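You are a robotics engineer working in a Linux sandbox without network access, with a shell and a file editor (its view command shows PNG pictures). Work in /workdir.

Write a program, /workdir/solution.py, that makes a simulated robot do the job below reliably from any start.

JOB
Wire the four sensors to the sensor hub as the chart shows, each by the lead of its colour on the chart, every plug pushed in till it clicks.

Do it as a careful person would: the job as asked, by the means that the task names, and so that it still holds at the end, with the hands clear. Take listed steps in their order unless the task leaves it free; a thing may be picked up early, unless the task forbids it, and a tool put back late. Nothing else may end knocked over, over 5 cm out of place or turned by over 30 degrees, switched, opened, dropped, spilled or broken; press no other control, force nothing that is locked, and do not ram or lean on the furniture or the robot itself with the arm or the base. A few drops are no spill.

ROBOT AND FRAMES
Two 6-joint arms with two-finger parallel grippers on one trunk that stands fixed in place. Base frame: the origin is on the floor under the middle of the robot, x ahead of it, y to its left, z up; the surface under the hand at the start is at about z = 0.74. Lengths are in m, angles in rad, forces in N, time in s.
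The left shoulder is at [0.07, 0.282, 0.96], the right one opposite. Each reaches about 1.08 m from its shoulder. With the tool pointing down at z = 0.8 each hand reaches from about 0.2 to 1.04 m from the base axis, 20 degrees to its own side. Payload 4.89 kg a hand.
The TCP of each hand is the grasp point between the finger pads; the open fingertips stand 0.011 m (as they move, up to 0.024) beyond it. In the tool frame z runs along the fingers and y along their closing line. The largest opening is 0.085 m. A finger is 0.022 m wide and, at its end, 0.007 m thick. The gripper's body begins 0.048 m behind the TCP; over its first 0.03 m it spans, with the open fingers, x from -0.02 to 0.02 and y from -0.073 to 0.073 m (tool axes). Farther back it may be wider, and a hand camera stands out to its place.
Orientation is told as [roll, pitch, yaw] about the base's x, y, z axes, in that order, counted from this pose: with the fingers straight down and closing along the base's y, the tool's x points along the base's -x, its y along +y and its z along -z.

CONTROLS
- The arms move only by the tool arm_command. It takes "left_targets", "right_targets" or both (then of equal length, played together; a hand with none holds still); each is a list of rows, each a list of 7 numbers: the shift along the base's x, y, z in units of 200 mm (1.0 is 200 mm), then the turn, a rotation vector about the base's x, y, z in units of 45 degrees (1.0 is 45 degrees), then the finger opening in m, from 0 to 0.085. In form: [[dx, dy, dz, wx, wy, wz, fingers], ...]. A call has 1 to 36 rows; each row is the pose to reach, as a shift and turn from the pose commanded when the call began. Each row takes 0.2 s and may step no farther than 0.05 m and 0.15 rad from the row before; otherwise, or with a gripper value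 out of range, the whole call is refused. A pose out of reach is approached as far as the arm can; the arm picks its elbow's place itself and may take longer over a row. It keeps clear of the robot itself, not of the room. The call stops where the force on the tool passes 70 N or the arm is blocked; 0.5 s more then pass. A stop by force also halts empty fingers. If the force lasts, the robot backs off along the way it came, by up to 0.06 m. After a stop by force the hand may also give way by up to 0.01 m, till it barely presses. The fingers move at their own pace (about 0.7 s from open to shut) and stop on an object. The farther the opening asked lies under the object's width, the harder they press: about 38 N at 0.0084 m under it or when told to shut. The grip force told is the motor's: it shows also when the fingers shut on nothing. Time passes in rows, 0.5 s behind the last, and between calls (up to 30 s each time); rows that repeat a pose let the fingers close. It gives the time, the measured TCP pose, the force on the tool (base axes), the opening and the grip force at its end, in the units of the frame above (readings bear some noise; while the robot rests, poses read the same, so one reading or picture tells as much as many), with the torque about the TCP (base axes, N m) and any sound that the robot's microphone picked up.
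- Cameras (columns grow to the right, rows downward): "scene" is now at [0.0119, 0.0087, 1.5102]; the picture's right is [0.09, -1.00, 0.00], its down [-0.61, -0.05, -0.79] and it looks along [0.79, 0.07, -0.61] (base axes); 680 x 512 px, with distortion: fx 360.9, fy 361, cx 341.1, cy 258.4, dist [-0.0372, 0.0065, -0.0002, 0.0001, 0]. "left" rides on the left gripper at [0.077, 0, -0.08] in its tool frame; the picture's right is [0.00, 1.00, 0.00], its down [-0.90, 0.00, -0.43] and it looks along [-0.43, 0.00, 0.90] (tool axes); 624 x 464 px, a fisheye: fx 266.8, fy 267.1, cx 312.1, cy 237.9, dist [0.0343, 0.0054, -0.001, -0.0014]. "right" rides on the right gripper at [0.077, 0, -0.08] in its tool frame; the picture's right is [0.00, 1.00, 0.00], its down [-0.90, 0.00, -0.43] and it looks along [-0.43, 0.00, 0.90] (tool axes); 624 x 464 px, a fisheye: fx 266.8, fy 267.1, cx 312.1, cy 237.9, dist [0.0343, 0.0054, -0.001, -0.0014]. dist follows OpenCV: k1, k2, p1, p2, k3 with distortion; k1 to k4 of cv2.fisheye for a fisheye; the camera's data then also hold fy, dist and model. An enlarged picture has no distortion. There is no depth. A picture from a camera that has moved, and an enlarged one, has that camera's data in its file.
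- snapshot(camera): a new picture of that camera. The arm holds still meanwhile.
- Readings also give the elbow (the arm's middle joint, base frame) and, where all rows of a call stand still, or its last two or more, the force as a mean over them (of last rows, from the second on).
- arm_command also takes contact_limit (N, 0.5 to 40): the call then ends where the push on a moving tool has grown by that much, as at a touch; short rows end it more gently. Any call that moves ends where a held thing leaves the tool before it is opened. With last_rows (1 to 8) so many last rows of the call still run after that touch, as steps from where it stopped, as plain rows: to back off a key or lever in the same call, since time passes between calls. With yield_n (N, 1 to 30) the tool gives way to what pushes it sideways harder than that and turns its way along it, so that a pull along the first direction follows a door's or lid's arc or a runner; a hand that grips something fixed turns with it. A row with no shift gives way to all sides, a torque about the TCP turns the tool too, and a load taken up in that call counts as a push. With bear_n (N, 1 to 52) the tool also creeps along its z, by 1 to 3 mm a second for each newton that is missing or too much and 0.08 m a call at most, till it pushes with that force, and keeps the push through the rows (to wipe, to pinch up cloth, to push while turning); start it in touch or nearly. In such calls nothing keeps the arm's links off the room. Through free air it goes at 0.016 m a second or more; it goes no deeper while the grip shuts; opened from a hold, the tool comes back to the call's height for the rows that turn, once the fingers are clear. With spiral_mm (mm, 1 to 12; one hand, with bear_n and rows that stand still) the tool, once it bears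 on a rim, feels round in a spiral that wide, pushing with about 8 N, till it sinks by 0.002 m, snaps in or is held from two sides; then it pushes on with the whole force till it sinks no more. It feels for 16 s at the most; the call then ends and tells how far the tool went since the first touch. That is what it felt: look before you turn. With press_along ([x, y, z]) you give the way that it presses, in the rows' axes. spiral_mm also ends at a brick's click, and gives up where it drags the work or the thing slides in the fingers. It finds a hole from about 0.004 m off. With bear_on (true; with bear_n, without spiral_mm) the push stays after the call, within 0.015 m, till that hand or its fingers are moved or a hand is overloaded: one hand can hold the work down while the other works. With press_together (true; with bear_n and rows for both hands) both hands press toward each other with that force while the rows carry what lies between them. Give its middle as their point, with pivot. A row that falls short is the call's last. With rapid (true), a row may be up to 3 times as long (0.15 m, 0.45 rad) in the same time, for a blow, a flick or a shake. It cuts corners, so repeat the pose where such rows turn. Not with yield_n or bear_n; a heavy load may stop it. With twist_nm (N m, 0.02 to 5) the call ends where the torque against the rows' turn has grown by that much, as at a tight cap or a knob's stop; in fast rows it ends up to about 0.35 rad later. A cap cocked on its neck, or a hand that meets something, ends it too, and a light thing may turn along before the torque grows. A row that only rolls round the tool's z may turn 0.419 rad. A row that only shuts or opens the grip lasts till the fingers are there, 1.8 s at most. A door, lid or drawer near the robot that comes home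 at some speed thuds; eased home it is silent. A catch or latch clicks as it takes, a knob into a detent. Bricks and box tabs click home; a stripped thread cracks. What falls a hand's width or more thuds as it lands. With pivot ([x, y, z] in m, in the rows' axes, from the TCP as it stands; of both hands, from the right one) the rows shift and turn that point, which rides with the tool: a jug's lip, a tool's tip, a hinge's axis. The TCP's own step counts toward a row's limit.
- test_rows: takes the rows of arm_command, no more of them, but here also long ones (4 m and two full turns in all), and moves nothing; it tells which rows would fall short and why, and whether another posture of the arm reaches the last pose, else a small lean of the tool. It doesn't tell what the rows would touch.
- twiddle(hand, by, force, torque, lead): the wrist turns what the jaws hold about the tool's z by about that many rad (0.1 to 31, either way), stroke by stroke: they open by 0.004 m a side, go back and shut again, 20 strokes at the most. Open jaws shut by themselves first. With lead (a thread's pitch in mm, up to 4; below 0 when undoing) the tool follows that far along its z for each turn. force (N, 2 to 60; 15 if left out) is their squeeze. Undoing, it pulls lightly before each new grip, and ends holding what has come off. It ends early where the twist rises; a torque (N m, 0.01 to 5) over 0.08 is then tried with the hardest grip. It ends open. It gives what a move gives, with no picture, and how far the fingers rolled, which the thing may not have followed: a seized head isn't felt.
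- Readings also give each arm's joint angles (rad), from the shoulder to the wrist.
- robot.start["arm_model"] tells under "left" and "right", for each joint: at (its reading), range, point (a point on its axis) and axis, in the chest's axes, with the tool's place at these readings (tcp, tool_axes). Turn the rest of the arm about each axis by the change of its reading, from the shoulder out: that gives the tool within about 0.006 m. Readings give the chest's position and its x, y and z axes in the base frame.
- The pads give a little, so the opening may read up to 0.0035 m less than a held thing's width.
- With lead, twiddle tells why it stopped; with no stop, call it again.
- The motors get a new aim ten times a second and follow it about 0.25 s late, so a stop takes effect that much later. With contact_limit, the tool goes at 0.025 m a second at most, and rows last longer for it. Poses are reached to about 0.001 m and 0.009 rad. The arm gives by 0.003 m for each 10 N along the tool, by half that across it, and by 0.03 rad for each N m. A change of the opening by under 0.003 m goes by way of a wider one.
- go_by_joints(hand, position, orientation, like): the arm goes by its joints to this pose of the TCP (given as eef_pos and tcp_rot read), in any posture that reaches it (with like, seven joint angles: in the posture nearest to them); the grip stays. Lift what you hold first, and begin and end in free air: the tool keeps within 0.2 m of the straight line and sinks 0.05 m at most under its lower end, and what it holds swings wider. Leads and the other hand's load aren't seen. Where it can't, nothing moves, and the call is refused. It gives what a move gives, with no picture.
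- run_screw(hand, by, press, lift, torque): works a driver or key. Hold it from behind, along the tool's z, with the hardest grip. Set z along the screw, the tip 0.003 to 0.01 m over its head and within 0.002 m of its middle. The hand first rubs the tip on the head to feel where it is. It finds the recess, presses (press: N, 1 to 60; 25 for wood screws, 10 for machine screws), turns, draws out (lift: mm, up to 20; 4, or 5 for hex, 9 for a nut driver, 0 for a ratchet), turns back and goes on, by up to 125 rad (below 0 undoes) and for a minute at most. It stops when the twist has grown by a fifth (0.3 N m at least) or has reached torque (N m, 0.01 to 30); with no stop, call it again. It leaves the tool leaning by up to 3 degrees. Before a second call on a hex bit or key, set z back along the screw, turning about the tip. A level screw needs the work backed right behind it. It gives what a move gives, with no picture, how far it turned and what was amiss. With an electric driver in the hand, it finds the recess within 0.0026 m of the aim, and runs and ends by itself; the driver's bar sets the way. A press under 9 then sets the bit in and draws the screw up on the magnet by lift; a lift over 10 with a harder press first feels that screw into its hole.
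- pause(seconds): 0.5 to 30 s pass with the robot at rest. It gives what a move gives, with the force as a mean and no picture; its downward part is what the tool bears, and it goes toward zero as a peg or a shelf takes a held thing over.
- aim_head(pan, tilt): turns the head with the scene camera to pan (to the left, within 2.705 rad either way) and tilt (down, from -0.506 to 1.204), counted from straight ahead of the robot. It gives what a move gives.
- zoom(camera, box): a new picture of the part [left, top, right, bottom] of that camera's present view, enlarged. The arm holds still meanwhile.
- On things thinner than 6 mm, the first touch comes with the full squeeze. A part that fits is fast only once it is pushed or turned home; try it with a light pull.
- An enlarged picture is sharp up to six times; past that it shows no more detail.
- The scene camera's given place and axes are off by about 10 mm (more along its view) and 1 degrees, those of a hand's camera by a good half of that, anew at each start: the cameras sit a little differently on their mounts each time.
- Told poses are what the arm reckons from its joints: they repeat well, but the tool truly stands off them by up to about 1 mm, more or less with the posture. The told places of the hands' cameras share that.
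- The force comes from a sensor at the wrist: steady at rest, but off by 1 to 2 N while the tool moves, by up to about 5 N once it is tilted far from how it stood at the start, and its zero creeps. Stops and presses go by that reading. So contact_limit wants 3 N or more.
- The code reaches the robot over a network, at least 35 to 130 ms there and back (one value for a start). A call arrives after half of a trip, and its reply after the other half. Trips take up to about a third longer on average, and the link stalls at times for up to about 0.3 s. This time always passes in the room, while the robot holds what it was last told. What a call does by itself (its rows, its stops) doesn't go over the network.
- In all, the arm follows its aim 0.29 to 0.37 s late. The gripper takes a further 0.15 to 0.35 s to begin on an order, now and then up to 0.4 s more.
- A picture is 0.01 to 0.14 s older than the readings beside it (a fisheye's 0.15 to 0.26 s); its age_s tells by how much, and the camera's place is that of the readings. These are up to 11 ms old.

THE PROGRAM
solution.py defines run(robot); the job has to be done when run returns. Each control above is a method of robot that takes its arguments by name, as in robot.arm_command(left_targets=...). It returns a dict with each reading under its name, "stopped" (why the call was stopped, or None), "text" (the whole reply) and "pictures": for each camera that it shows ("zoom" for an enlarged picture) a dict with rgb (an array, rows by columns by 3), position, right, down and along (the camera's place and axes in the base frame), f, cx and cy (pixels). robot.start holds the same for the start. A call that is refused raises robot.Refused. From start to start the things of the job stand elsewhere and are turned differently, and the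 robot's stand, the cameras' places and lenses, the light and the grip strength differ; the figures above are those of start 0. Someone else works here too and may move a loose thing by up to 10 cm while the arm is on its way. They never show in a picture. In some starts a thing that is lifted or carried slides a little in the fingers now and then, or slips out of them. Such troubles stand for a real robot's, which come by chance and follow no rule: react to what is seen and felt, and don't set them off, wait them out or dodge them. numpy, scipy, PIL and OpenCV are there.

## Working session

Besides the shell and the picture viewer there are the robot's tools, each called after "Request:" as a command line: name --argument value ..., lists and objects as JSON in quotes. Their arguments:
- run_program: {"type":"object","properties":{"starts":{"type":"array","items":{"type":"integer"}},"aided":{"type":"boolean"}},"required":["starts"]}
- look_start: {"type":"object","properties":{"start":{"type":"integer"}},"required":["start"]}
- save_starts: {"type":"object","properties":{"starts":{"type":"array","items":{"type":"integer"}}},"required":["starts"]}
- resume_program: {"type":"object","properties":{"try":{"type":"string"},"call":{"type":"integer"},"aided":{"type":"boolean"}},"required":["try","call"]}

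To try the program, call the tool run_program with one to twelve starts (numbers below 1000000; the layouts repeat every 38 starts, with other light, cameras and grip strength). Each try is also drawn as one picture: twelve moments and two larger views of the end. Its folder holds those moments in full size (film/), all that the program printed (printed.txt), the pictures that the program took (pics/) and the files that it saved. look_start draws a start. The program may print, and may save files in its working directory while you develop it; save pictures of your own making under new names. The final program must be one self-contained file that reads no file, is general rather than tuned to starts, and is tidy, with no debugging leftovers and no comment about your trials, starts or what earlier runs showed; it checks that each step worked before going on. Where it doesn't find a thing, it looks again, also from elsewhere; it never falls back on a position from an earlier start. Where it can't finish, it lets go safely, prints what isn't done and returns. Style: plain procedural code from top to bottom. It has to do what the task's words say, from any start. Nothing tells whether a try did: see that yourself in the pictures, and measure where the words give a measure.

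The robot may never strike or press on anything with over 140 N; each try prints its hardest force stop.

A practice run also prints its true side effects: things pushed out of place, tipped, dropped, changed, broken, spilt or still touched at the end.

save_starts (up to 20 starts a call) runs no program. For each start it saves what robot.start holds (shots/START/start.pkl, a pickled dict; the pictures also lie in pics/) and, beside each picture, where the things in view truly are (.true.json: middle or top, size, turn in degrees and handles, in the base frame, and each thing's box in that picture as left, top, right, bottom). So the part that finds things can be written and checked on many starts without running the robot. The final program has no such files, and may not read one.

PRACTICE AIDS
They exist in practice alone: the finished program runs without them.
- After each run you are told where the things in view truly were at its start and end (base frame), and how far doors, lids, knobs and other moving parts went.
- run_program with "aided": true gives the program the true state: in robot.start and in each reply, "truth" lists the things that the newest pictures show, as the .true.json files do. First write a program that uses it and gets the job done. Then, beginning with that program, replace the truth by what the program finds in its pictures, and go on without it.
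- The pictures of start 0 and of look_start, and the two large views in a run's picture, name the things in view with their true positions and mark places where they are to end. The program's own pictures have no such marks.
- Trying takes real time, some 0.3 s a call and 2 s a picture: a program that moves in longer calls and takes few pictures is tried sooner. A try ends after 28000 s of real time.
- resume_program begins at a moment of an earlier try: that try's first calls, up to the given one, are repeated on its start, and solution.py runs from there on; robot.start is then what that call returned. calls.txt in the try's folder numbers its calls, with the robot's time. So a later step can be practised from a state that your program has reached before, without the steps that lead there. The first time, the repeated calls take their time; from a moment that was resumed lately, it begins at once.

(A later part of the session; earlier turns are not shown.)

```bash
cd /workdir && cat dev/p2.py
```

```text
# ---------------------------------------------------------------------------------------------------- the chart

def find_bars(picture, rail):
    """The two ends of each lead drawn on the chart, as pixels, by colour."""
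    bars = {}
    for colour in COLOURS:
        mask = cv2.morphologyEx(picture["mask"][colour].astype(np.uint8), cv2.MORPH_CLOSE, np.ones((5, 7), np.uint8))
        count, labels, stats, middles = cv2.connectedComponentsWithStats(mask)
        for k in sorted(range(1, count), key=lambda k: stats[k, cv2.CC_STAT_AREA]):
            if stats[k, cv2.CC_STAT_WIDTH] < 50 or on_plane(picture, middles[k], rail[:3], direction(rail[3]))[2] < rail[2] + 0.05:
                continue
            pixels = np.argwhere(labels == k)[:, ::-1] - middles[k]
            along = np.linalg.svd(pixels, full_matrices=False)[2][0]
            along *= np.sign(along[0])
            lengths, widths = pixels @ along, pixels @ [-along[1], along[0]]
            if 5 < np.ptp(lengths) / (np.ptp(widths) + 1) < 13:
                bars[colour] = middles[k] + np.outer([lengths.min(), lengths.max()], along)
    return bars


def last_glyph(patch):
    """The rightmost dark character of a grey patch, scaled to a standard size, and its aspect; or None."""
    paper, ink = np.percentile(patch, (80, 2))
    stats = cv2.connectedComponentsWithStats((patch < (paper + ink) / 2).astype(np.uint8))[2]
    inner = [box for box in stats[1:, :4] if box[3] > 0.3 * len(patch) and box[2] > 0.15 * box[3] and min(box[:2]) > 0
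             and box[0] + box[2] < patch.shape[1] and box[1] + box[3] < len(patch)]
    if not inner or paper < 1.3 * ink:
        return None
    x, y, width, height = max(inner, key=lambda box: box[0])
    glyph = cv2.resize(patch[y:y + height, x:x + width], (14, 24), interpolation=cv2.INTER_AREA)
    return unit((glyph - glyph.mean()).ravel()), width / height


def read_chart(picture, hub_picture, rail):
    """For each colour of lead the hub port and the sensor that the chart gives it, or None.

    A sensor is known by the colour of its symbol, and a port's number by its likeness to the numbers on the hub."""
    bars = find_bars(picture, rail)
    if len(bars) < len(COLOURS):
        return None
    order = sorted(bars, key=lambda colour: bars[colour][0, 1])
    flat_ends = np.array([[x, 130.0 * row + 70] for row in range(len(order)) for x in (330, 670)])
    mapping = cv2.findHomography(np.concatenate([bars[colour] for colour in order]), flat_ends)[0]
    if mapping is None:
        return None
    grey, blue, orange = (cv2.warpPerspective(plane, mapping, (940, 540))
                          for plane in (picture["grey"], picture["mask"]["blue"], picture["mask"]["orange"]))
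    places = [face_points(rail, socket_place(rail, port) + 0.0215 * UP, 0.013, 0.0125, 0.0003) for port in PORTS]
    numbers = [last_glyph(sample(hub_picture, hub_picture["grey"], points)) for points in places]
    glyphs = [last_glyph(grey[130 * row + 15:130 * row + 105, 700:895]) for row in range(len(order))]
    if any(glyph is None for glyph in numbers + glyphs):
        return None
    likeness = np.array([[shape @ other - 0.3 * abs(np.log(aspect / other_aspect)) for other, other_aspect in numbers]
                         for shape, aspect in glyphs])
    symbols = []  # for each row, how well its symbol suits the black, blue, grey and orange sensor
    for row in range(len(order)):
        inside = np.s_[130 * row + 45:130 * row + 80, 45:75]
        darkness = 1 - np.median(grey[inside]) / (np.percentile(grey[130 * row:130 * row + 130], 75) + 1)
        colourful = blue[inside].mean() + orange[inside].mean()
        symbols.append([darkness - colourful, blue[inside].mean(), 1 - darkness - colourful, orange[inside].mean()])
    ports, sensors = likeness.argmax(1), np.argmax(symbols, 1)
    if likeness.max(1).min() < 0.7 or len(set(ports)) < len(order) or len(set(sensors)) < len(order):
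        return None
    return {colour: (list(PORTS)[port], list(SENSORS)[sensor]) for colour, port, sensor in zip(order, ports, sensors)}


# ---------------------------------------------------------------------------------------------------- seeing plugs

def on_plug(picture, middle, axis, places):
    """Points of a plug, given as lengths along its axis, toward the camera and to the side."""
    sight = picture["position"] - middle
    facing = unit(sight - dot(sight, axis) * axis)
    frame = np.stack(np.broadcast_arrays(axis, facing, np.cross(axis, facing)), -2)
    return middle[..., None, :] + places @ frame


def round_plug(lengths, radius, degrees):
    return np.array([[t, radius * np.cos(a), radius * np.sin(a)] for t in lengths for a in np.radians(degrees)])


def plug_score(picture, colour, middle, axis):
    """How much the picture looks like a plug of that colour at each given pose: near 1 for a clear one.

    Where a lead of another colour shows, it may hide the plug, so that counts neither way."""
    def shares(places):
        return np.moveaxis(sample(picture, image, on_plug(picture, middle, axis, places)).mean(-2), -1, 0)

    others = np.max([picture["mask"][other] for other in COLOURS if other != colour], axis=0)
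    image = cv2.GaussianBlur(np.dstack([picture["mask"][colour], cv2.dilate(others, None)]), (0, 0), 0.8)
    own, hidden = shares(round_plug((-0.008, -0.004, 0.0, 0.004, 0.009), BARREL_RADIUS, (-55, -18, 18, 55)))
    tail, tail_hidden = shares(round_plug((-0.015, -0.019, -0.023, -0.027), 0.001, (-90, 90)))
    score = 1.3 * np.minimum(own + 0.7 * hidden, np.minimum(2 * own, 1)) + 0.4 * np.minimum(tail + 0.6 * tail_hidden, 1) - 0.7
    for weight, places in ((0.5, round_plug((-0.008, -0.003, 0.003, 0.008), 0.0102, (-90, 90))),
                           (0.2, round_plug((-0.018, -0.022), 0.008, (-90, 90))),
                           (0.4, round_plug((0.0135, 0.017), BARREL_RADIUS, (-50, 0, 50))),
                           (0.2, round_plug((0.024, 0.028), 0.001, (0,)))):
        score -= weight * shares(places)[0]
    return score


def top_view(picture, rail, middle, half_size, height):
    """A grid of millimetres at some height over the table around `middle`, and where each colour shows on it."""
    xs, ys = (np.arange(-half, half, 0.001) for half in half_size)
    points = grid(np.r_[middle[:2], table_height(rail) + height], np.array([1.0, 0, 0]), np.array([0, 1.0, 0]), xs, ys)
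    masks = sample(picture, np.dstack([picture["mask"][colour] for colour in COLOURS]), points) * open_table(rail, points)[..., None]
    return points, dict(zip(COLOURS, np.moveaxis(masks, -1, 0)))


def find_plugs(picture, colour, points, mask):
    """The plugs of a colour that a top view shows: (score, middle, axis)."""
    density = cv2.GaussianBlur(mask, (0, 0), 5.0)
    tops = (density == cv2.dilate(density, np.ones((13, 13), np.uint8))) & (density > 0.42)
    found = []
    for place in points[tops][np.argsort(-density[tops])][:10]:
        heading, score = 0.0, 0.0
        for shifts, turns in ((np.arange(-3, 4) * 0.003, np.arange(-12, 12) * np.pi / 12), (np.arange(-3, 4) * 0.0008, np.arange(-4, 5) * 0.04)):
            x, y, turn = (v.ravel() for v in np.meshgrid(shifts, shifts, heading + turns))
            places = place + np.stack([x, y, 0 * x], -1)
            scores = plug_score(picture, colour, places, direction(turn))
            place, heading, score = places[scores.argmax()], turn[scores.argmax()], scores.max()
        if score > 0.5:
            found.append((score, place, direction(heading)))
    return distinct(found)


def distinct(plugs):
    """The best of every group of findings that lie on the same spot."""
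    kept = []
    for plug in sorted(plugs, key=lambda plug: -plug[0]):
        if all(np.linalg.norm(plug[1] - other[1]) > 0.012 for other in kept):
            kept.append(plug)
    return kept


def plug_outline(picture, middle, axis, held):
    """Points on the outline of a plug's coloured part, and the ways they face.  The fingers hide a held plug's sides."""
    near_side = np.sign(dot(picture["position"] - middle, axis).mean())
    barrel = round_plug(np.linspace(-0.008, 0.009, 7), BARREL_RADIUS, (-90, 90))
    relief = [round_plug([length], 0.0029 + 0.17 * (length - RELIEF_END), (-90, 90)) for length in (-0.02, -0.018, -0.016)]
    sides = np.zeros((0, 3)) if held else np.concatenate([barrel, *relief])
    front = round_plug([BARREL_END], BARREL_RADIUS, np.linspace(-66, 66, 13))
    back = round_plug([0.002 - BARREL_END], BARREL_RADIUS - 0.002, (-68, -60, -52, -44, -36, 36, 44, 52, 60, 68)) * [1, near_side, 1]
    tangents = np.r_[sides * 0 + [1, 0, 0], np.cross([1, 0, 0], np.r_[front, back])]
    points = on_plug(picture, middle, axis, np.r_[sides, front, back])
    normals = unit(np.cross(on_plug(picture, middle, axis, tangents) - middle[..., None, :], points - picture["position"]))
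    normals *= np.sign(dot(normals, points - middle[..., None, :]))
    points[..., -len(back):, :] += 0.002 * normals[..., -len(back):, :]
    return points, normals


def fit_plug(picture, colour, middle, axis, doubts, frame=np.eye(3), held=False):
    """Move a plug's pose till its outline lies on the picture's edges.  Gives the pose and the share of it that fits.

    `doubts` tells how far the pose may be off: along the axes of `frame`, then in turns about them."""
    def pose(x):
        return middle + (x[..., :3] * doubts[:3]) @ frame.T, Rotation.from_rotvec((x[..., 3:] * doubts[3:]) @ frame.T).apply(axis)

    def misses(x):
        points, normals = plug_outline(picture, *pose(x), held)
        return dot(points - edges, normals)[:, 0]

    def residuals(x):
        scaled = misses(x) / (reach / 6)
        return np.r_[weights * scaled / (1 + scaled ** 2) ** 0.35, x]

    x = np.zeros(6)
    if held:
        trials = np.zeros((33 * 33 * 13, 6))
        trials[:, [0, 2, 4]] = np.stack(np.meshgrid(*[np.linspace(-4, 4, n) for n in (33, 33, 13)]), -1).reshape(-1, 3)
        points, normals = plug_outline(picture, *pose(trials), held)
        inside, outside = (sample(picture, picture["tint"][colour], points + side * 0.0007 * normals) for side in (-1, 1))
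        contrast = (inside - outside) / (inside + outside + 0.2 * inside.max() + 1)
        x = trials[np.argmax(contrast.mean(1) - 0.004 * (trials ** 2).sum(1))]
    for reach in (0.0025, 0.0018, 0.0012, 0.0012)[held:]:
        points, normals = plug_outline(picture, *pose(x), held)
        steps = np.arange(-reach - 0.0004, reach + 0.0004, 0.0001)
        profiles = cv2.blur(sample(picture, picture["tint"][colour], points[:, None] + normals[:, None] * steps[:, None]), (3, 1))
        drops = (profiles[:, :-8] - profiles[:, 8:]) / (profiles.max(1, keepdims=True) + 0.25 * profiles.max() + 1)
        strongest = drops.max(1, keepdims=True)
        share = np.maximum(drops - 0.6 * strongest, 0) * (np.abs(np.arange(drops.shape[1]) - drops.argmax(1)[:, None]) < 7) + 1e-9
        edges = points + normals * (share @ steps[4:-4] / share.sum(1))[:, None]
        weights = np.clip(3 * (strongest[:, 0] - 0.1), 0, 1)
        x = least_squares(residuals, x, max_nfev=12, ftol=1e-3).x
    return *pose(x), np.mean(weights * (np.abs(misses(x)) < 0.0005))
```

```bash
cd /workdir && sed -n 1,360p dev/p3.py
```

```text
# ---------------------------------------------------------------------------------------------------- the leads

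def seated_pose(rail, socket):
    return from_rail(rail, [0.0005 - COLLAR_END, SOCKETS[socket], 0.0]), direction(rail[3])


def colour_for(job, socket):
    return next(colour for colour, sockets in job["wiring"].items() if socket in sockets)


def open_sockets(job, colour):
    return [socket for socket in job["wiring"][colour] if socket not in job["seated"]]


def loose_plugs(job, pictures, rail, middle, half_size):
    """The plugs that lie in a rectangle around `middle` and do not sit in a socket."""
    views = [top_view(picture, rail, middle, half_size, LYING_Z) for picture in pictures]
    plugs = []
    for colour in COLOURS:
        fixed = [seated_pose(rail, socket)[0] for socket in job["seated"] if colour_for(job, socket) == colour]
        found = []
        for picture, (points, masks) in zip(pictures, views):
            for score, place, axis in find_plugs(picture, colour, points, masks[colour]):
                sight = unit(place - picture["position"])
                if all(np.linalg.norm(np.cross(point - place, sight)) > 0.011 for point in fixed):
                    found.append((score, place, axis))
        plugs += [{"colour": colour, "middle": place, "axis": axis, "picture": best_view(pictures, place)}
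                  for _, place, axis in distinct(found)[:len(open_sockets(job, colour))]]
    return plugs


def best_view(pictures, point):
    return min(pictures, key=lambda picture: np.abs(project(picture, point) / picture["rgb"].shape[1::-1] - 0.5).max())


def pieces(mask):
    return np.sum(cv2.connectedComponentsWithStats(mask)[2][1:, cv2.CC_STAT_AREA] > 30)


def spread(mask, cells):
    return cv2.dilate(mask, cv2.getStructuringElement(cv2.MORPH_ELLIPSE, (2 * cells + 1,) * 2))


def find_leads(job, plugs, middle, half_size):
    """For each colour: the loose plugs, the places that the lead covers, whether it is in a pile and which leads lie on it."""
    views = [top_view(picture, job["rail"]["scene"], middle, half_size, CABLE_RADIUS) for picture in job["views"]]
    leads, masks = {}, {}
    for colour in COLOURS:
        mask = (np.max([view[1][colour] for view in views], axis=0) > 0.4).astype(np.uint8)
        _, labels, stats, _ = cv2.connectedComponentsWithStats(mask)
        masks[colour] = mask * (stats[labels, cv2.CC_STAT_AREA] > 30)
    cuts = {(colour, other): pieces(masks[colour]) - pieces(masks[colour] | spread(masks[other], 3) & spread(masks[colour], 10))
            for colour, other in itertools.permutations(COLOURS, 2)}
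    for colour, mask in masks.items():
        under = [other for other in COLOURS if other != colour and cuts[colour, other] > max(cuts[other, colour], 0)]
        piled = any(np.any(spread(mask, 4) & masks[other]) for other in COLOURS if other != colour and other not in job["laid"])
        leads[colour] = {"colour": colour, "plugs": [plug for plug in plugs if plug["colour"] == colour],
                         "places": views[0][0][mask > 0][::5], "piled": piled, "under": under}
    return leads


def survey(job):
    """Look over the table with the head camera.  Gives the leads, and forgets plugs that left their sockets."""
    rail = job["rail"]["scene"]
    corners = np.array([[x, y, -SOCKET_HEIGHT] for x in (0.1, -0.34) for y in (-0.25, 0.25)])
    job["views"] = [look(job, "scene", from_rail(rail, corners + [0, y, 0])) for y in (0.42, 0.0, -0.42)]
    for socket in sorted(job["seated"]):
        middle, axis = seated_pose(rail, socket)
        picture = best_view(job["views"], middle)
        points = on_plug(picture, middle, axis, round_plug(np.linspace(-0.008, 0.008, 5), BARREL_RADIUS, (-40, -15, 15, 40)))
        if sample(picture, picture["mask"][colour_for(job, socket)], points).mean() < 0.25:
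            job["seated"].remove(socket)
    table = from_rail(rail, [-0.12, 0, 0]), (0.23, TABLE_END + 0.02)
    return find_leads(job, loose_plugs(job, job["views"], rail, *table), *table)


def trace_cable(picture, colour, start, heading, rail, length):
    """Follow a cable over the table.  Gives points on it, 8 mm apart, and its headings there."""
    image = cv2.GaussianBlur(picture["mask"][colour], (0, 0), 0.0012 * picture["f"] / np.linalg.norm(start - picture["position"]))
    points, headings, point, gap = [], [], start.copy(), 0
    turns = np.linspace(-0.45, 0.45, 19)
    for _ in range(round(length / 0.008)):
        point[2] = max(point[2] - 0.0012, table_height(rail) + CABLE_RADIUS)
        ahead = point + direction(heading + turns)[:, None] * np.array([0.005, 0.008, 0.011, 0.014, 0.017])[:, None]
        scores = sample(picture, image, ahead).mean(1) - 0.4 * turns ** 2
        heading += turns[scores.argmax()]
        point = point + 0.008 * direction(heading)
        gap = gap + 1 if scores.max() < 0.3 else 0
        if gap > 3:
            break
        if not gap:
            points.append(point.copy())
            headings.append(heading)
    return np.reshape(points, (-1, 3)), np.array(headings)


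# ---------------------------------------------------------------------------------------------------- planning

def gripper_points(opening):
    """Points on the outside of the gripper, in the tool's frame."""
    inner = opening / 2
    points = [*itertools.product((0.06, 0.082, 0.103), (-0.016, 0.016), (-0.115, -0.074)),
              *itertools.product((-0.06, -0.045), (-0.02, 0.0, 0.02), (-0.128, -0.082))]
    for height in np.arange(0.0, 0.1, 0.012):
        outer = np.interp(height, (0.0, 0.008, 0.05, 0.096), (inner + 0.007, inner + 0.014, inner + 0.033, 0.067))
        half = 0.011 if height < 0.04 else 0.02
        across = np.linspace(inner, outer, 2 + int((outer - inner) / 0.016))
        points += itertools.product((-half, 0.0, half), np.r_[across, -across], [FINGERTIP - height])
    return np.array(points)


def fixture_clearance(job, rail, points):
    """How far each group of points keeps from the rail, the chart and the seated plugs."""
    plugs = [((-0.04, SOCKETS[socket] - 0.009, -0.009), (0.0, SOCKETS[socket] + 0.009, 0.009)) for socket in job["seated"]]
    x, y, z = np.moveaxis(to_rail(rail, points).astype(np.float32), -1, 0)
    nearest = np.ones_like(x)
    for (x0, y0, z0), (x1, y1, z1) in FIXTURES + plugs:
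        nearest = np.minimum(nearest, np.maximum.reduce([x0 - x, x - x1, y0 - y, y - y1, z0 - z, z - z1]))
    return nearest.min(-1)


def plug_clearance(plugs, points):
    """How far each group of points keeps from some loose plugs."""
    nearest = np.ones(points.shape[:-2])
    for plug in plugs:
        offsets = points - plug["middle"]
        along = np.clip(offsets @ plug["axis"], -0.008, COLLAR_END)
        nearest = np.minimum(nearest, np.linalg.norm(offsets - along[..., None] * plug["axis"], axis=-1).min(-1) - BARREL_RADIUS)
    return nearest


def spine_of(plug, rail):
    """Places along a plug and the first stretch of its cable: points, headings, radii and lengths from the middle."""
    lengths = np.array([0.012, 0.006, 0.0, -0.006, -0.012, -0.018])
    points = plug["middle"] + lengths[:, None] * plug["axis"]
    heading = heading_of(plug["axis"])
    cable, headings = trace_cable(plug["picture"], plug["colour"], plug["middle"] + RELIEF_END * plug["axis"], heading + np.pi, rail, 0.2)
    return (np.r_[points, cable], np.r_[lengths * 0 + heading, headings - np.pi], np.r_[lengths * 0 + BARREL_RADIUS, headings * 0 + CABLE_RADIUS],
            np.r_[lengths, RELIEF_END - 0.008 * np.arange(1, len(cable) + 1)])


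def clutter_image(picture, colour, points, radii):
    """Where the picture shows leads, leaving out the given stretch of the lead of one colour."""
    own = picture["mask"][colour].copy()
    pixels = np.round(project(picture, points)).astype(int).tolist()
    widths = 2 * (radii + 0.0025) * picture["f"] / np.linalg.norm(points - picture["position"], axis=1)
    for first, second, width in zip(pixels, pixels[1:], widths):
        cv2.line(own, first, second, 0.0, int(width) + 1)
    return np.max([own] + [picture["mask"][other] for other in COLOURS if other != colour], axis=0)


def rate_grasps(job, rail, picture, clutter, others, points, axes, radius, opening):
    """The TCP's places for taking the lead at `points` with the given tool axes, and how awkward each grasp is."""
    corners = np.array([*itertools.product((-0.011, 0.011), (-opening / 2 - 0.007, opening / 2 + 0.007), [FINGERTIP])])
    drop = -(axes[:, 2] @ corners.T).min(1)
    depth = np.maximum((table_height(rail) + drop - points[:, 2]) / -axes[:, 2, 2], FINGERTIP - 0.008)
    positions = points - depth[:, None] * axes[:, :, 2]
    shape = gripper_points(opening)
    body = positions[:, None] + shape @ axes.transpose(0, 2, 1)
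    hard = np.minimum(fixture_clearance(job, rail, body), fixture_clearance(job, rail, body - HOVER * axes[:, None, :, 2]))
    soft = plug_clearance(others, body[:, shape[:, 2] > 0.005])
    cost = 20.0 * (hard < 0.001) + 0.8 * np.clip(1 - hard / 0.006, 0, 1) + 5.0 * (soft < -0.002) + np.clip(0.6 - soft / 0.005, 0, 1)
    cost += 400 * np.maximum(min(0.005, radius) - (FINGERTIP - depth), 0) + 20.0 * (depth > FINGERTIP - 0.0008)
    level = unit(axes.transpose(0, 2, 1)[:, :2] * [1, 1, 0])
    for low, high, height, weight in ((0.0, radius, 2 * radius, 16.0), (radius + 0.002, opening / 2 + 0.008, CABLE_RADIUS, 8.0)):
        across = np.linspace(low, high, 5)
        spots = points[:, None] + np.array([*itertools.product(np.linspace(-0.013, 0.013, 9), np.r_[across, -across])]) @ level
        spots[..., 2] = table_height(rail) + height
        cost += weight * sample(picture, clutter, spots).mean(1)
    return positions, cost


def grasp_choices(job, rail, plug, others, least_lean):
    """Ways to take a plug, least awkward first.  With a lean they hold it ready for a socket; without, they only move it."""
    proper = least_lean is not None
    points, headings, radii, lengths = spine_of(plug, rail)
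    clutter = clutter_image(plug["picture"], plug["colour"], points, radii)
    others = [other for other in others if 0.012 < np.linalg.norm(other["middle"] - plug["middle"]) < 0.3]
    rise = np.arcsin(plug["axis"][2])
    if proper:
        points, lengths = plug["middle"] + np.outer([0.0, -0.004], plug["axis"]), np.array([0.0, -0.004])
        groups = [((0, 1), (0, -0.2, 0.2, -0.4, 0.4), (least_lean + rise, least_lean + rise + 0.15), np.linspace(-0.3, 0.3, 9), opening) for opening in (0.028, 0.022)]
    else:
        cable = range(8, len(points), 2)
        groups = [(range(6), (0, -0.4, 0.4, np.pi), (0.0,), np.linspace(-0.4, 0.4, 9), opening) for opening in (0.028, 0.022)]
        groups += [(cable, (0, np.pi), (0.0,), (0.0, -0.1, 0.1), 0.014)] * (len(cable) > 0)
    choices = []
    for *values, opening in groups:
        place, twist, lean, roll = np.array([*itertools.product(*values)]).T
        place = place.astype(int)
        axes = tool_axes(headings[place] + twist, np.maximum(lean, 0.0), roll)
        positions, cost = rate_grasps(job, rail, plug["picture"], clutter, others, points[place], axes, radii[place[0]], opening)
        cost += 1.2 * np.abs(np.sin(twist)) + 0.5 * np.abs(roll) + 0.5 * (lean - lean.min()) + 0.2 * (opening == 0.022)
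        cost += (40 if proper else 10) * np.abs(lengths[place])
        choices += [{"cost": cost[k], "position": positions[k], "axes": axes[k], "opening": opening, "length": lengths[place[k]],
                     "point": points[place[k]], "proper": proper} for k in np.flatnonzero(cost < 15)]
    return sorted(choices, key=lambda grasp: grasp["cost"])


def hover_pose(grasp):
    return grasp["position"] - HOVER * grasp["axes"][:, 2], grasp["axes"]


def best_grasp(choices, hand):
    """The first of the choices that the hand can reach."""
    reachable = (grasp for grasp in choices[:150] if in_reach(hand, grasp["position"], grasp["axes"]) and in_reach(hand, *hover_pose(grasp)))
    return next(reachable, {"cost": np.inf})


def lean_for(job, hand, socket):
    """The least lean of the tool with which a hand reaches a socket, or None."""
    rail = job["rail"][hand]
    for lean in np.arange(LEAN, 0.51, 0.05):
        axes = tool_axes(rail[3], lean)
        if in_reach(hand, seated_pose(rail, socket)[0] + 0.003 * direction(rail[3]) - 0.016 * axes[:, 2], axes):
            return lean
    return None


def setbacks_near(job, colour, places, radius):
    """How often taking a lead has failed near each of the places."""
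    return sum(np.linalg.norm(places - spot, axis=-1) < radius for other, spot in job["setbacks"] if other == colour)


def grasp_for(job, rail, hand, plug, plugs, socket):
    """The best grasp that holds a plug ready for a socket or, if that is too awkward, the best one to move it."""
    lean = lean_for(job, hand, socket)
    setbacks = setbacks_near(job, plug["colour"], plug["middle"], 0.025)
    grasp = best_grasp(grasp_choices(job, rail, plug, plugs, lean), hand)
    if lean is not None and grasp["cost"] + 0.5 * setbacks > AWKWARD:
        grasp = best_grasp(grasp_choices(job, rail, plug, plugs, None), hand)
    return dict(grasp, cost=grasp["cost"] + setbacks + 3.0 * (not grasp.get("proper")))


def choose_plug(job, lead, plugs):
    """The plug of a lead to take next, the hand for it and the socket it is meant for; or None."""
    rail, steps = job["rail"]["scene"], []
    for plug, hand, socket in itertools.product(lead["plugs"], SIDE, open_sockets(job, lead["colour"])):
        y = to_rail(rail, plug["middle"])[1]
        cost = grasp_for(job, rail, hand, plug, plugs, socket)["cost"] + 3 * (lean_for(job, hand, socket) or LEAN)
        steps.append((cost + 15 * abs(y - SOCKETS[socket]) - 0.3 * SIDE[hand] * (y + SOCKETS[socket]), plug, hand, socket))
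    cost, *step = min(steps, key=lambda step: step[0], default=[np.inf])
    return step if np.isfinite(cost) else None


def ends_of(job, lead):
    """Where a lead's plugs are known to be, loose or seated."""
    seated = [seated_pose(job["rail"]["scene"], socket)[0] for socket in job["wiring"][lead["colour"]] if socket in job["seated"]]
    return np.reshape([plug["middle"] for plug in lead["plugs"]] + seated, (-1, 3))


def bend_of(job, lead, places):
    """The one of the places that lies farthest from the lead's plugs."""
    distances = np.linalg.norm(places[:, None] - ends_of(job, lead), axis=2).min(1, initial=HALF_LEAD + 0.03)
    return places[np.argmax(distances * (distances < HALF_LEAD + 0.02))]


def cable_grasps(job, rail, picture, lead, plugs, middle):
    """Ways to take a lead by its cable near the bend, which lies about at `middle`; least awkward first."""
    points, masks = top_view(picture, rail, middle, (0.13, 0.13), CABLE_RADIUS)
    on_cable = cv2.GaussianBlur(masks[lead["colour"]], (0, 0), 1.0) > 0.7
    places = points[::3, ::3][on_cable[::3, ::3]]
    if len(places) < 10:
        return []
    bend = bend_of(job, lead, places)
    places = places[(to_rail(rail, places)[:, 0] > TABLE_FRONT + 0.003) & (np.linalg.norm(places - bend, axis=1) < 0.13)]
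    if len(places) == 0:
        return []
    own = picture["mask"][lead["colour"]]
    headings = np.arange(-18, 18) * np.pi / 36
    lines = places[:, None, None] + direction(headings)[:, None] * np.linspace(-0.011, 0.011, 12)[:, None]
    fits = sample(picture, cv2.GaussianBlur(own, (0, 0), 0.001 * picture["f"] / np.linalg.norm(middle - picture["position"])), lines).mean(-1)
    places, headings, fits = np.tile(places, (2, 1)), np.r_[headings[fits.argmax(1)], headings[fits.argmax(1)] + np.pi], np.tile(fits.max(1), 2)
    axes, opening = tool_axes(headings), 0.018
    clutter = np.max([picture["mask"][other] for other in COLOURS if other != lead["colour"]], axis=0)
    positions, cost = rate_grasps(job, rail, picture, clutter, plugs, places, axes, CABLE_RADIUS, opening)
    tips = np.array([*itertools.product((-0.012, 0.0, 0.012), (-0.016, -0.012, -0.008, 0.008, 0.012, 0.016))])
    offsets = np.maximum(np.linalg.norm(places - bend, axis=1), np.linalg.norm(places - middle, axis=1) - 0.025)
    cost += 8 * sample(picture, own, places[:, None] + tips @ axes.transpose(0, 2, 1)[:, :2]).mean(1) + 1.5 * (1 - fits) + 25 * offsets
    cost += setbacks_near(job, lead["colour"], places, 0.01)
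    return [{"cost": cost[k], "position": positions[k], "axes": axes[k], "opening": opening, "length": -HALF_LEAD, "point": places[k],
             "offset": offsets[k], "bend": bend, "proper": False} for k in np.argsort(cost) if cost[k] < 15]


def reaching(hand, point, axes):
    """The pose that holds the fingertips at a point, tilted outward as far as the arm's reach demands; or None."""
    for tilt in np.arange(0.0, 0.85, 0.05):
        tilted = Rotation.from_rotvec(-tilt * direction(arm_heading(hand, point) + np.pi / 2)).as_matrix() @ axes
        if in_reach(hand, point - (FINGERTIP - CABLE_RADIUS) * tilted[:, 2], tilted):
            return point - (FINGERTIP - CABLE_RADIUS) * tilted[:, 2], tilted
    return None


def is_tangled(job, lead, grasp):
    """Whether a lead is in a pile and lies so that it can be drawn out toward the table's end."""
    bend, ends = to_rail(job["rail"]["scene"], [grasp["bend"], ends_of(job, lead).mean(0)])[:, 1]
    return lead["piled"] and not job["seated"] and np.sign(bend) * (bend - ends) > 0.15


def rising_way(job, rail, lead, grasp):
    """The fingertips' way up till a lead nearly hangs: an arc over its plugs, or a pull that draws it out of a tangle."""
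    angles = np.linspace(0, np.pi / 2, 5)[:, None]
    if not is_tangled(job, lead, grasp):
        along = (ends_of(job, lead).mean(0) - grasp["bend"]) * [1, 1, 0]
        return (grasp["point"] + (1 - np.cos(angles)) * along + (0.21 - grasp["offset"]) * np.sin(angles) * UP)[1:]
    x, y, z = to_rail(rail, grasp["point"])
    first, last = np.array([[min(x, -0.05), y, z + 0.03], [-0.08, SIDE_LANE * np.sign(y), z + 0.03]])
    return from_rail(rail, first + np.sin(angles) * (last - first) + (0.18 - grasp["offset"]) * (1 - np.cos(angles)) * UP)


def carrying_path(job, hand, lead, grasp, lane):
    """The stages, each with its length of step, that lift a lead by its bend and lay it along a lane; or None.

    The hand rises, lifts the plugs slowly so that they do not swing, carries them, and lets them touch down pointing
    at the rail while it draws back and keeps the cable taut."""
    rail = job["rail"][hand]
    hang = HALF_LEAD + grasp["offset"]
    rise = rising_way(job, rail, lead, grasp)
    lifted = np.r_[rise[-1, :2], grasp["point"][2] + hang + (0.1 if job["seated"] else 0.05)]
    arrived = np.r_[from_rail(rail, [-0.1, lane, 0])[:2], lifted[2]]
    turned = Rotation.from_euler("z", rail[3] - heading_of(ends_of(job, lead).mean(0) - grasp["bend"])).as_matrix() @ grasp["axes"]
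    spin = tool_angles(hand, arrived, turned)[2] - tool_angles(hand, lifted, grasp["axes"])[2]
    landing = 0.075 if abs(lane) > (FRONT_LANE + INNER_LANE) / 2 else -0.035
    slope = [from_rail(rail, [landing - hang * back, lane, hang * up + CABLE_RADIUS - SOCKET_HEIGHT])
             for back, up in ((0.0, 1.12), (0.0, 1.0), (0.3, 0.92), (0.52, 0.84), (0.86, 0.5), (1.0, 0.12), (1.03, 0.025))]
    stages = [([(point, 0.0) for point in rise], 0.015), ([(lifted, 0.0)], 0.004),
              ([(lifted + share * (arrived - lifted), share * spin) for share in np.linspace(0.2, 1, 5)] + [(slope[0], spin)], 0.025),
              ([(point, spin) for point in slope[1:4]], 0.008), ([(point, spin) for point in slope[4:]], 0.02)]
    stages = [([reaching(hand, point, Rotation.from_euler("z", turn).as_matrix() @ grasp["axes"]) for point, turn in way], step)
              for way, step in stages]
    return None if any(pose is None for path, _ in stages for pose in path) else stages


def lane_of(job, lead):
    return np.median(to_rail(job["rail"]["scene"], lead["places"])[:, 1])


def is_astray(job, lead):
    """Whether a loose lead lies anywhere but in the lane that it was carried to."""
    colour = lead["colour"]
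    return is_loose(job, colour) and len(lead["places"]) > 0 and abs(lane_of(job, lead) - job["laid"].get(colour, np.inf)) > 0.15


def room_in(job, lane, leads):
    """How far the middle line of a lane keeps from some leads."""
    return min([np.abs(to_rail(job["rail"]["scene"], lead["places"])[:, 1] - lane).min(initial=1.0) for lead in leads], default=1.0)


def choose_lane(job, hand, lead, grasp, leads, wanted):
    """The clear lane in the hand's reach that is nearest to the wanted one: its cost and the way to carry the lead there."""
    others = [other for colour, other in leads.items() if colour != lead["colour"]]
    costs = {lane: abs(lane - wanted) + 20 * max(0.06 - room_in(job, lane, others), 0) for lane in np.linspace(-0.3, 0.3, 31)}
    costs[wanted] = 0.8 * (room_in(job, wanted, [other for other in others if is_astray(job, other)]) < LANE_ROOM)
    for lane in sorted(costs, key=costs.get):
        stages = carrying_path(job, hand, lead, grasp, lane)
        if stages:
            return costs[lane], stages
    return np.inf, None
```

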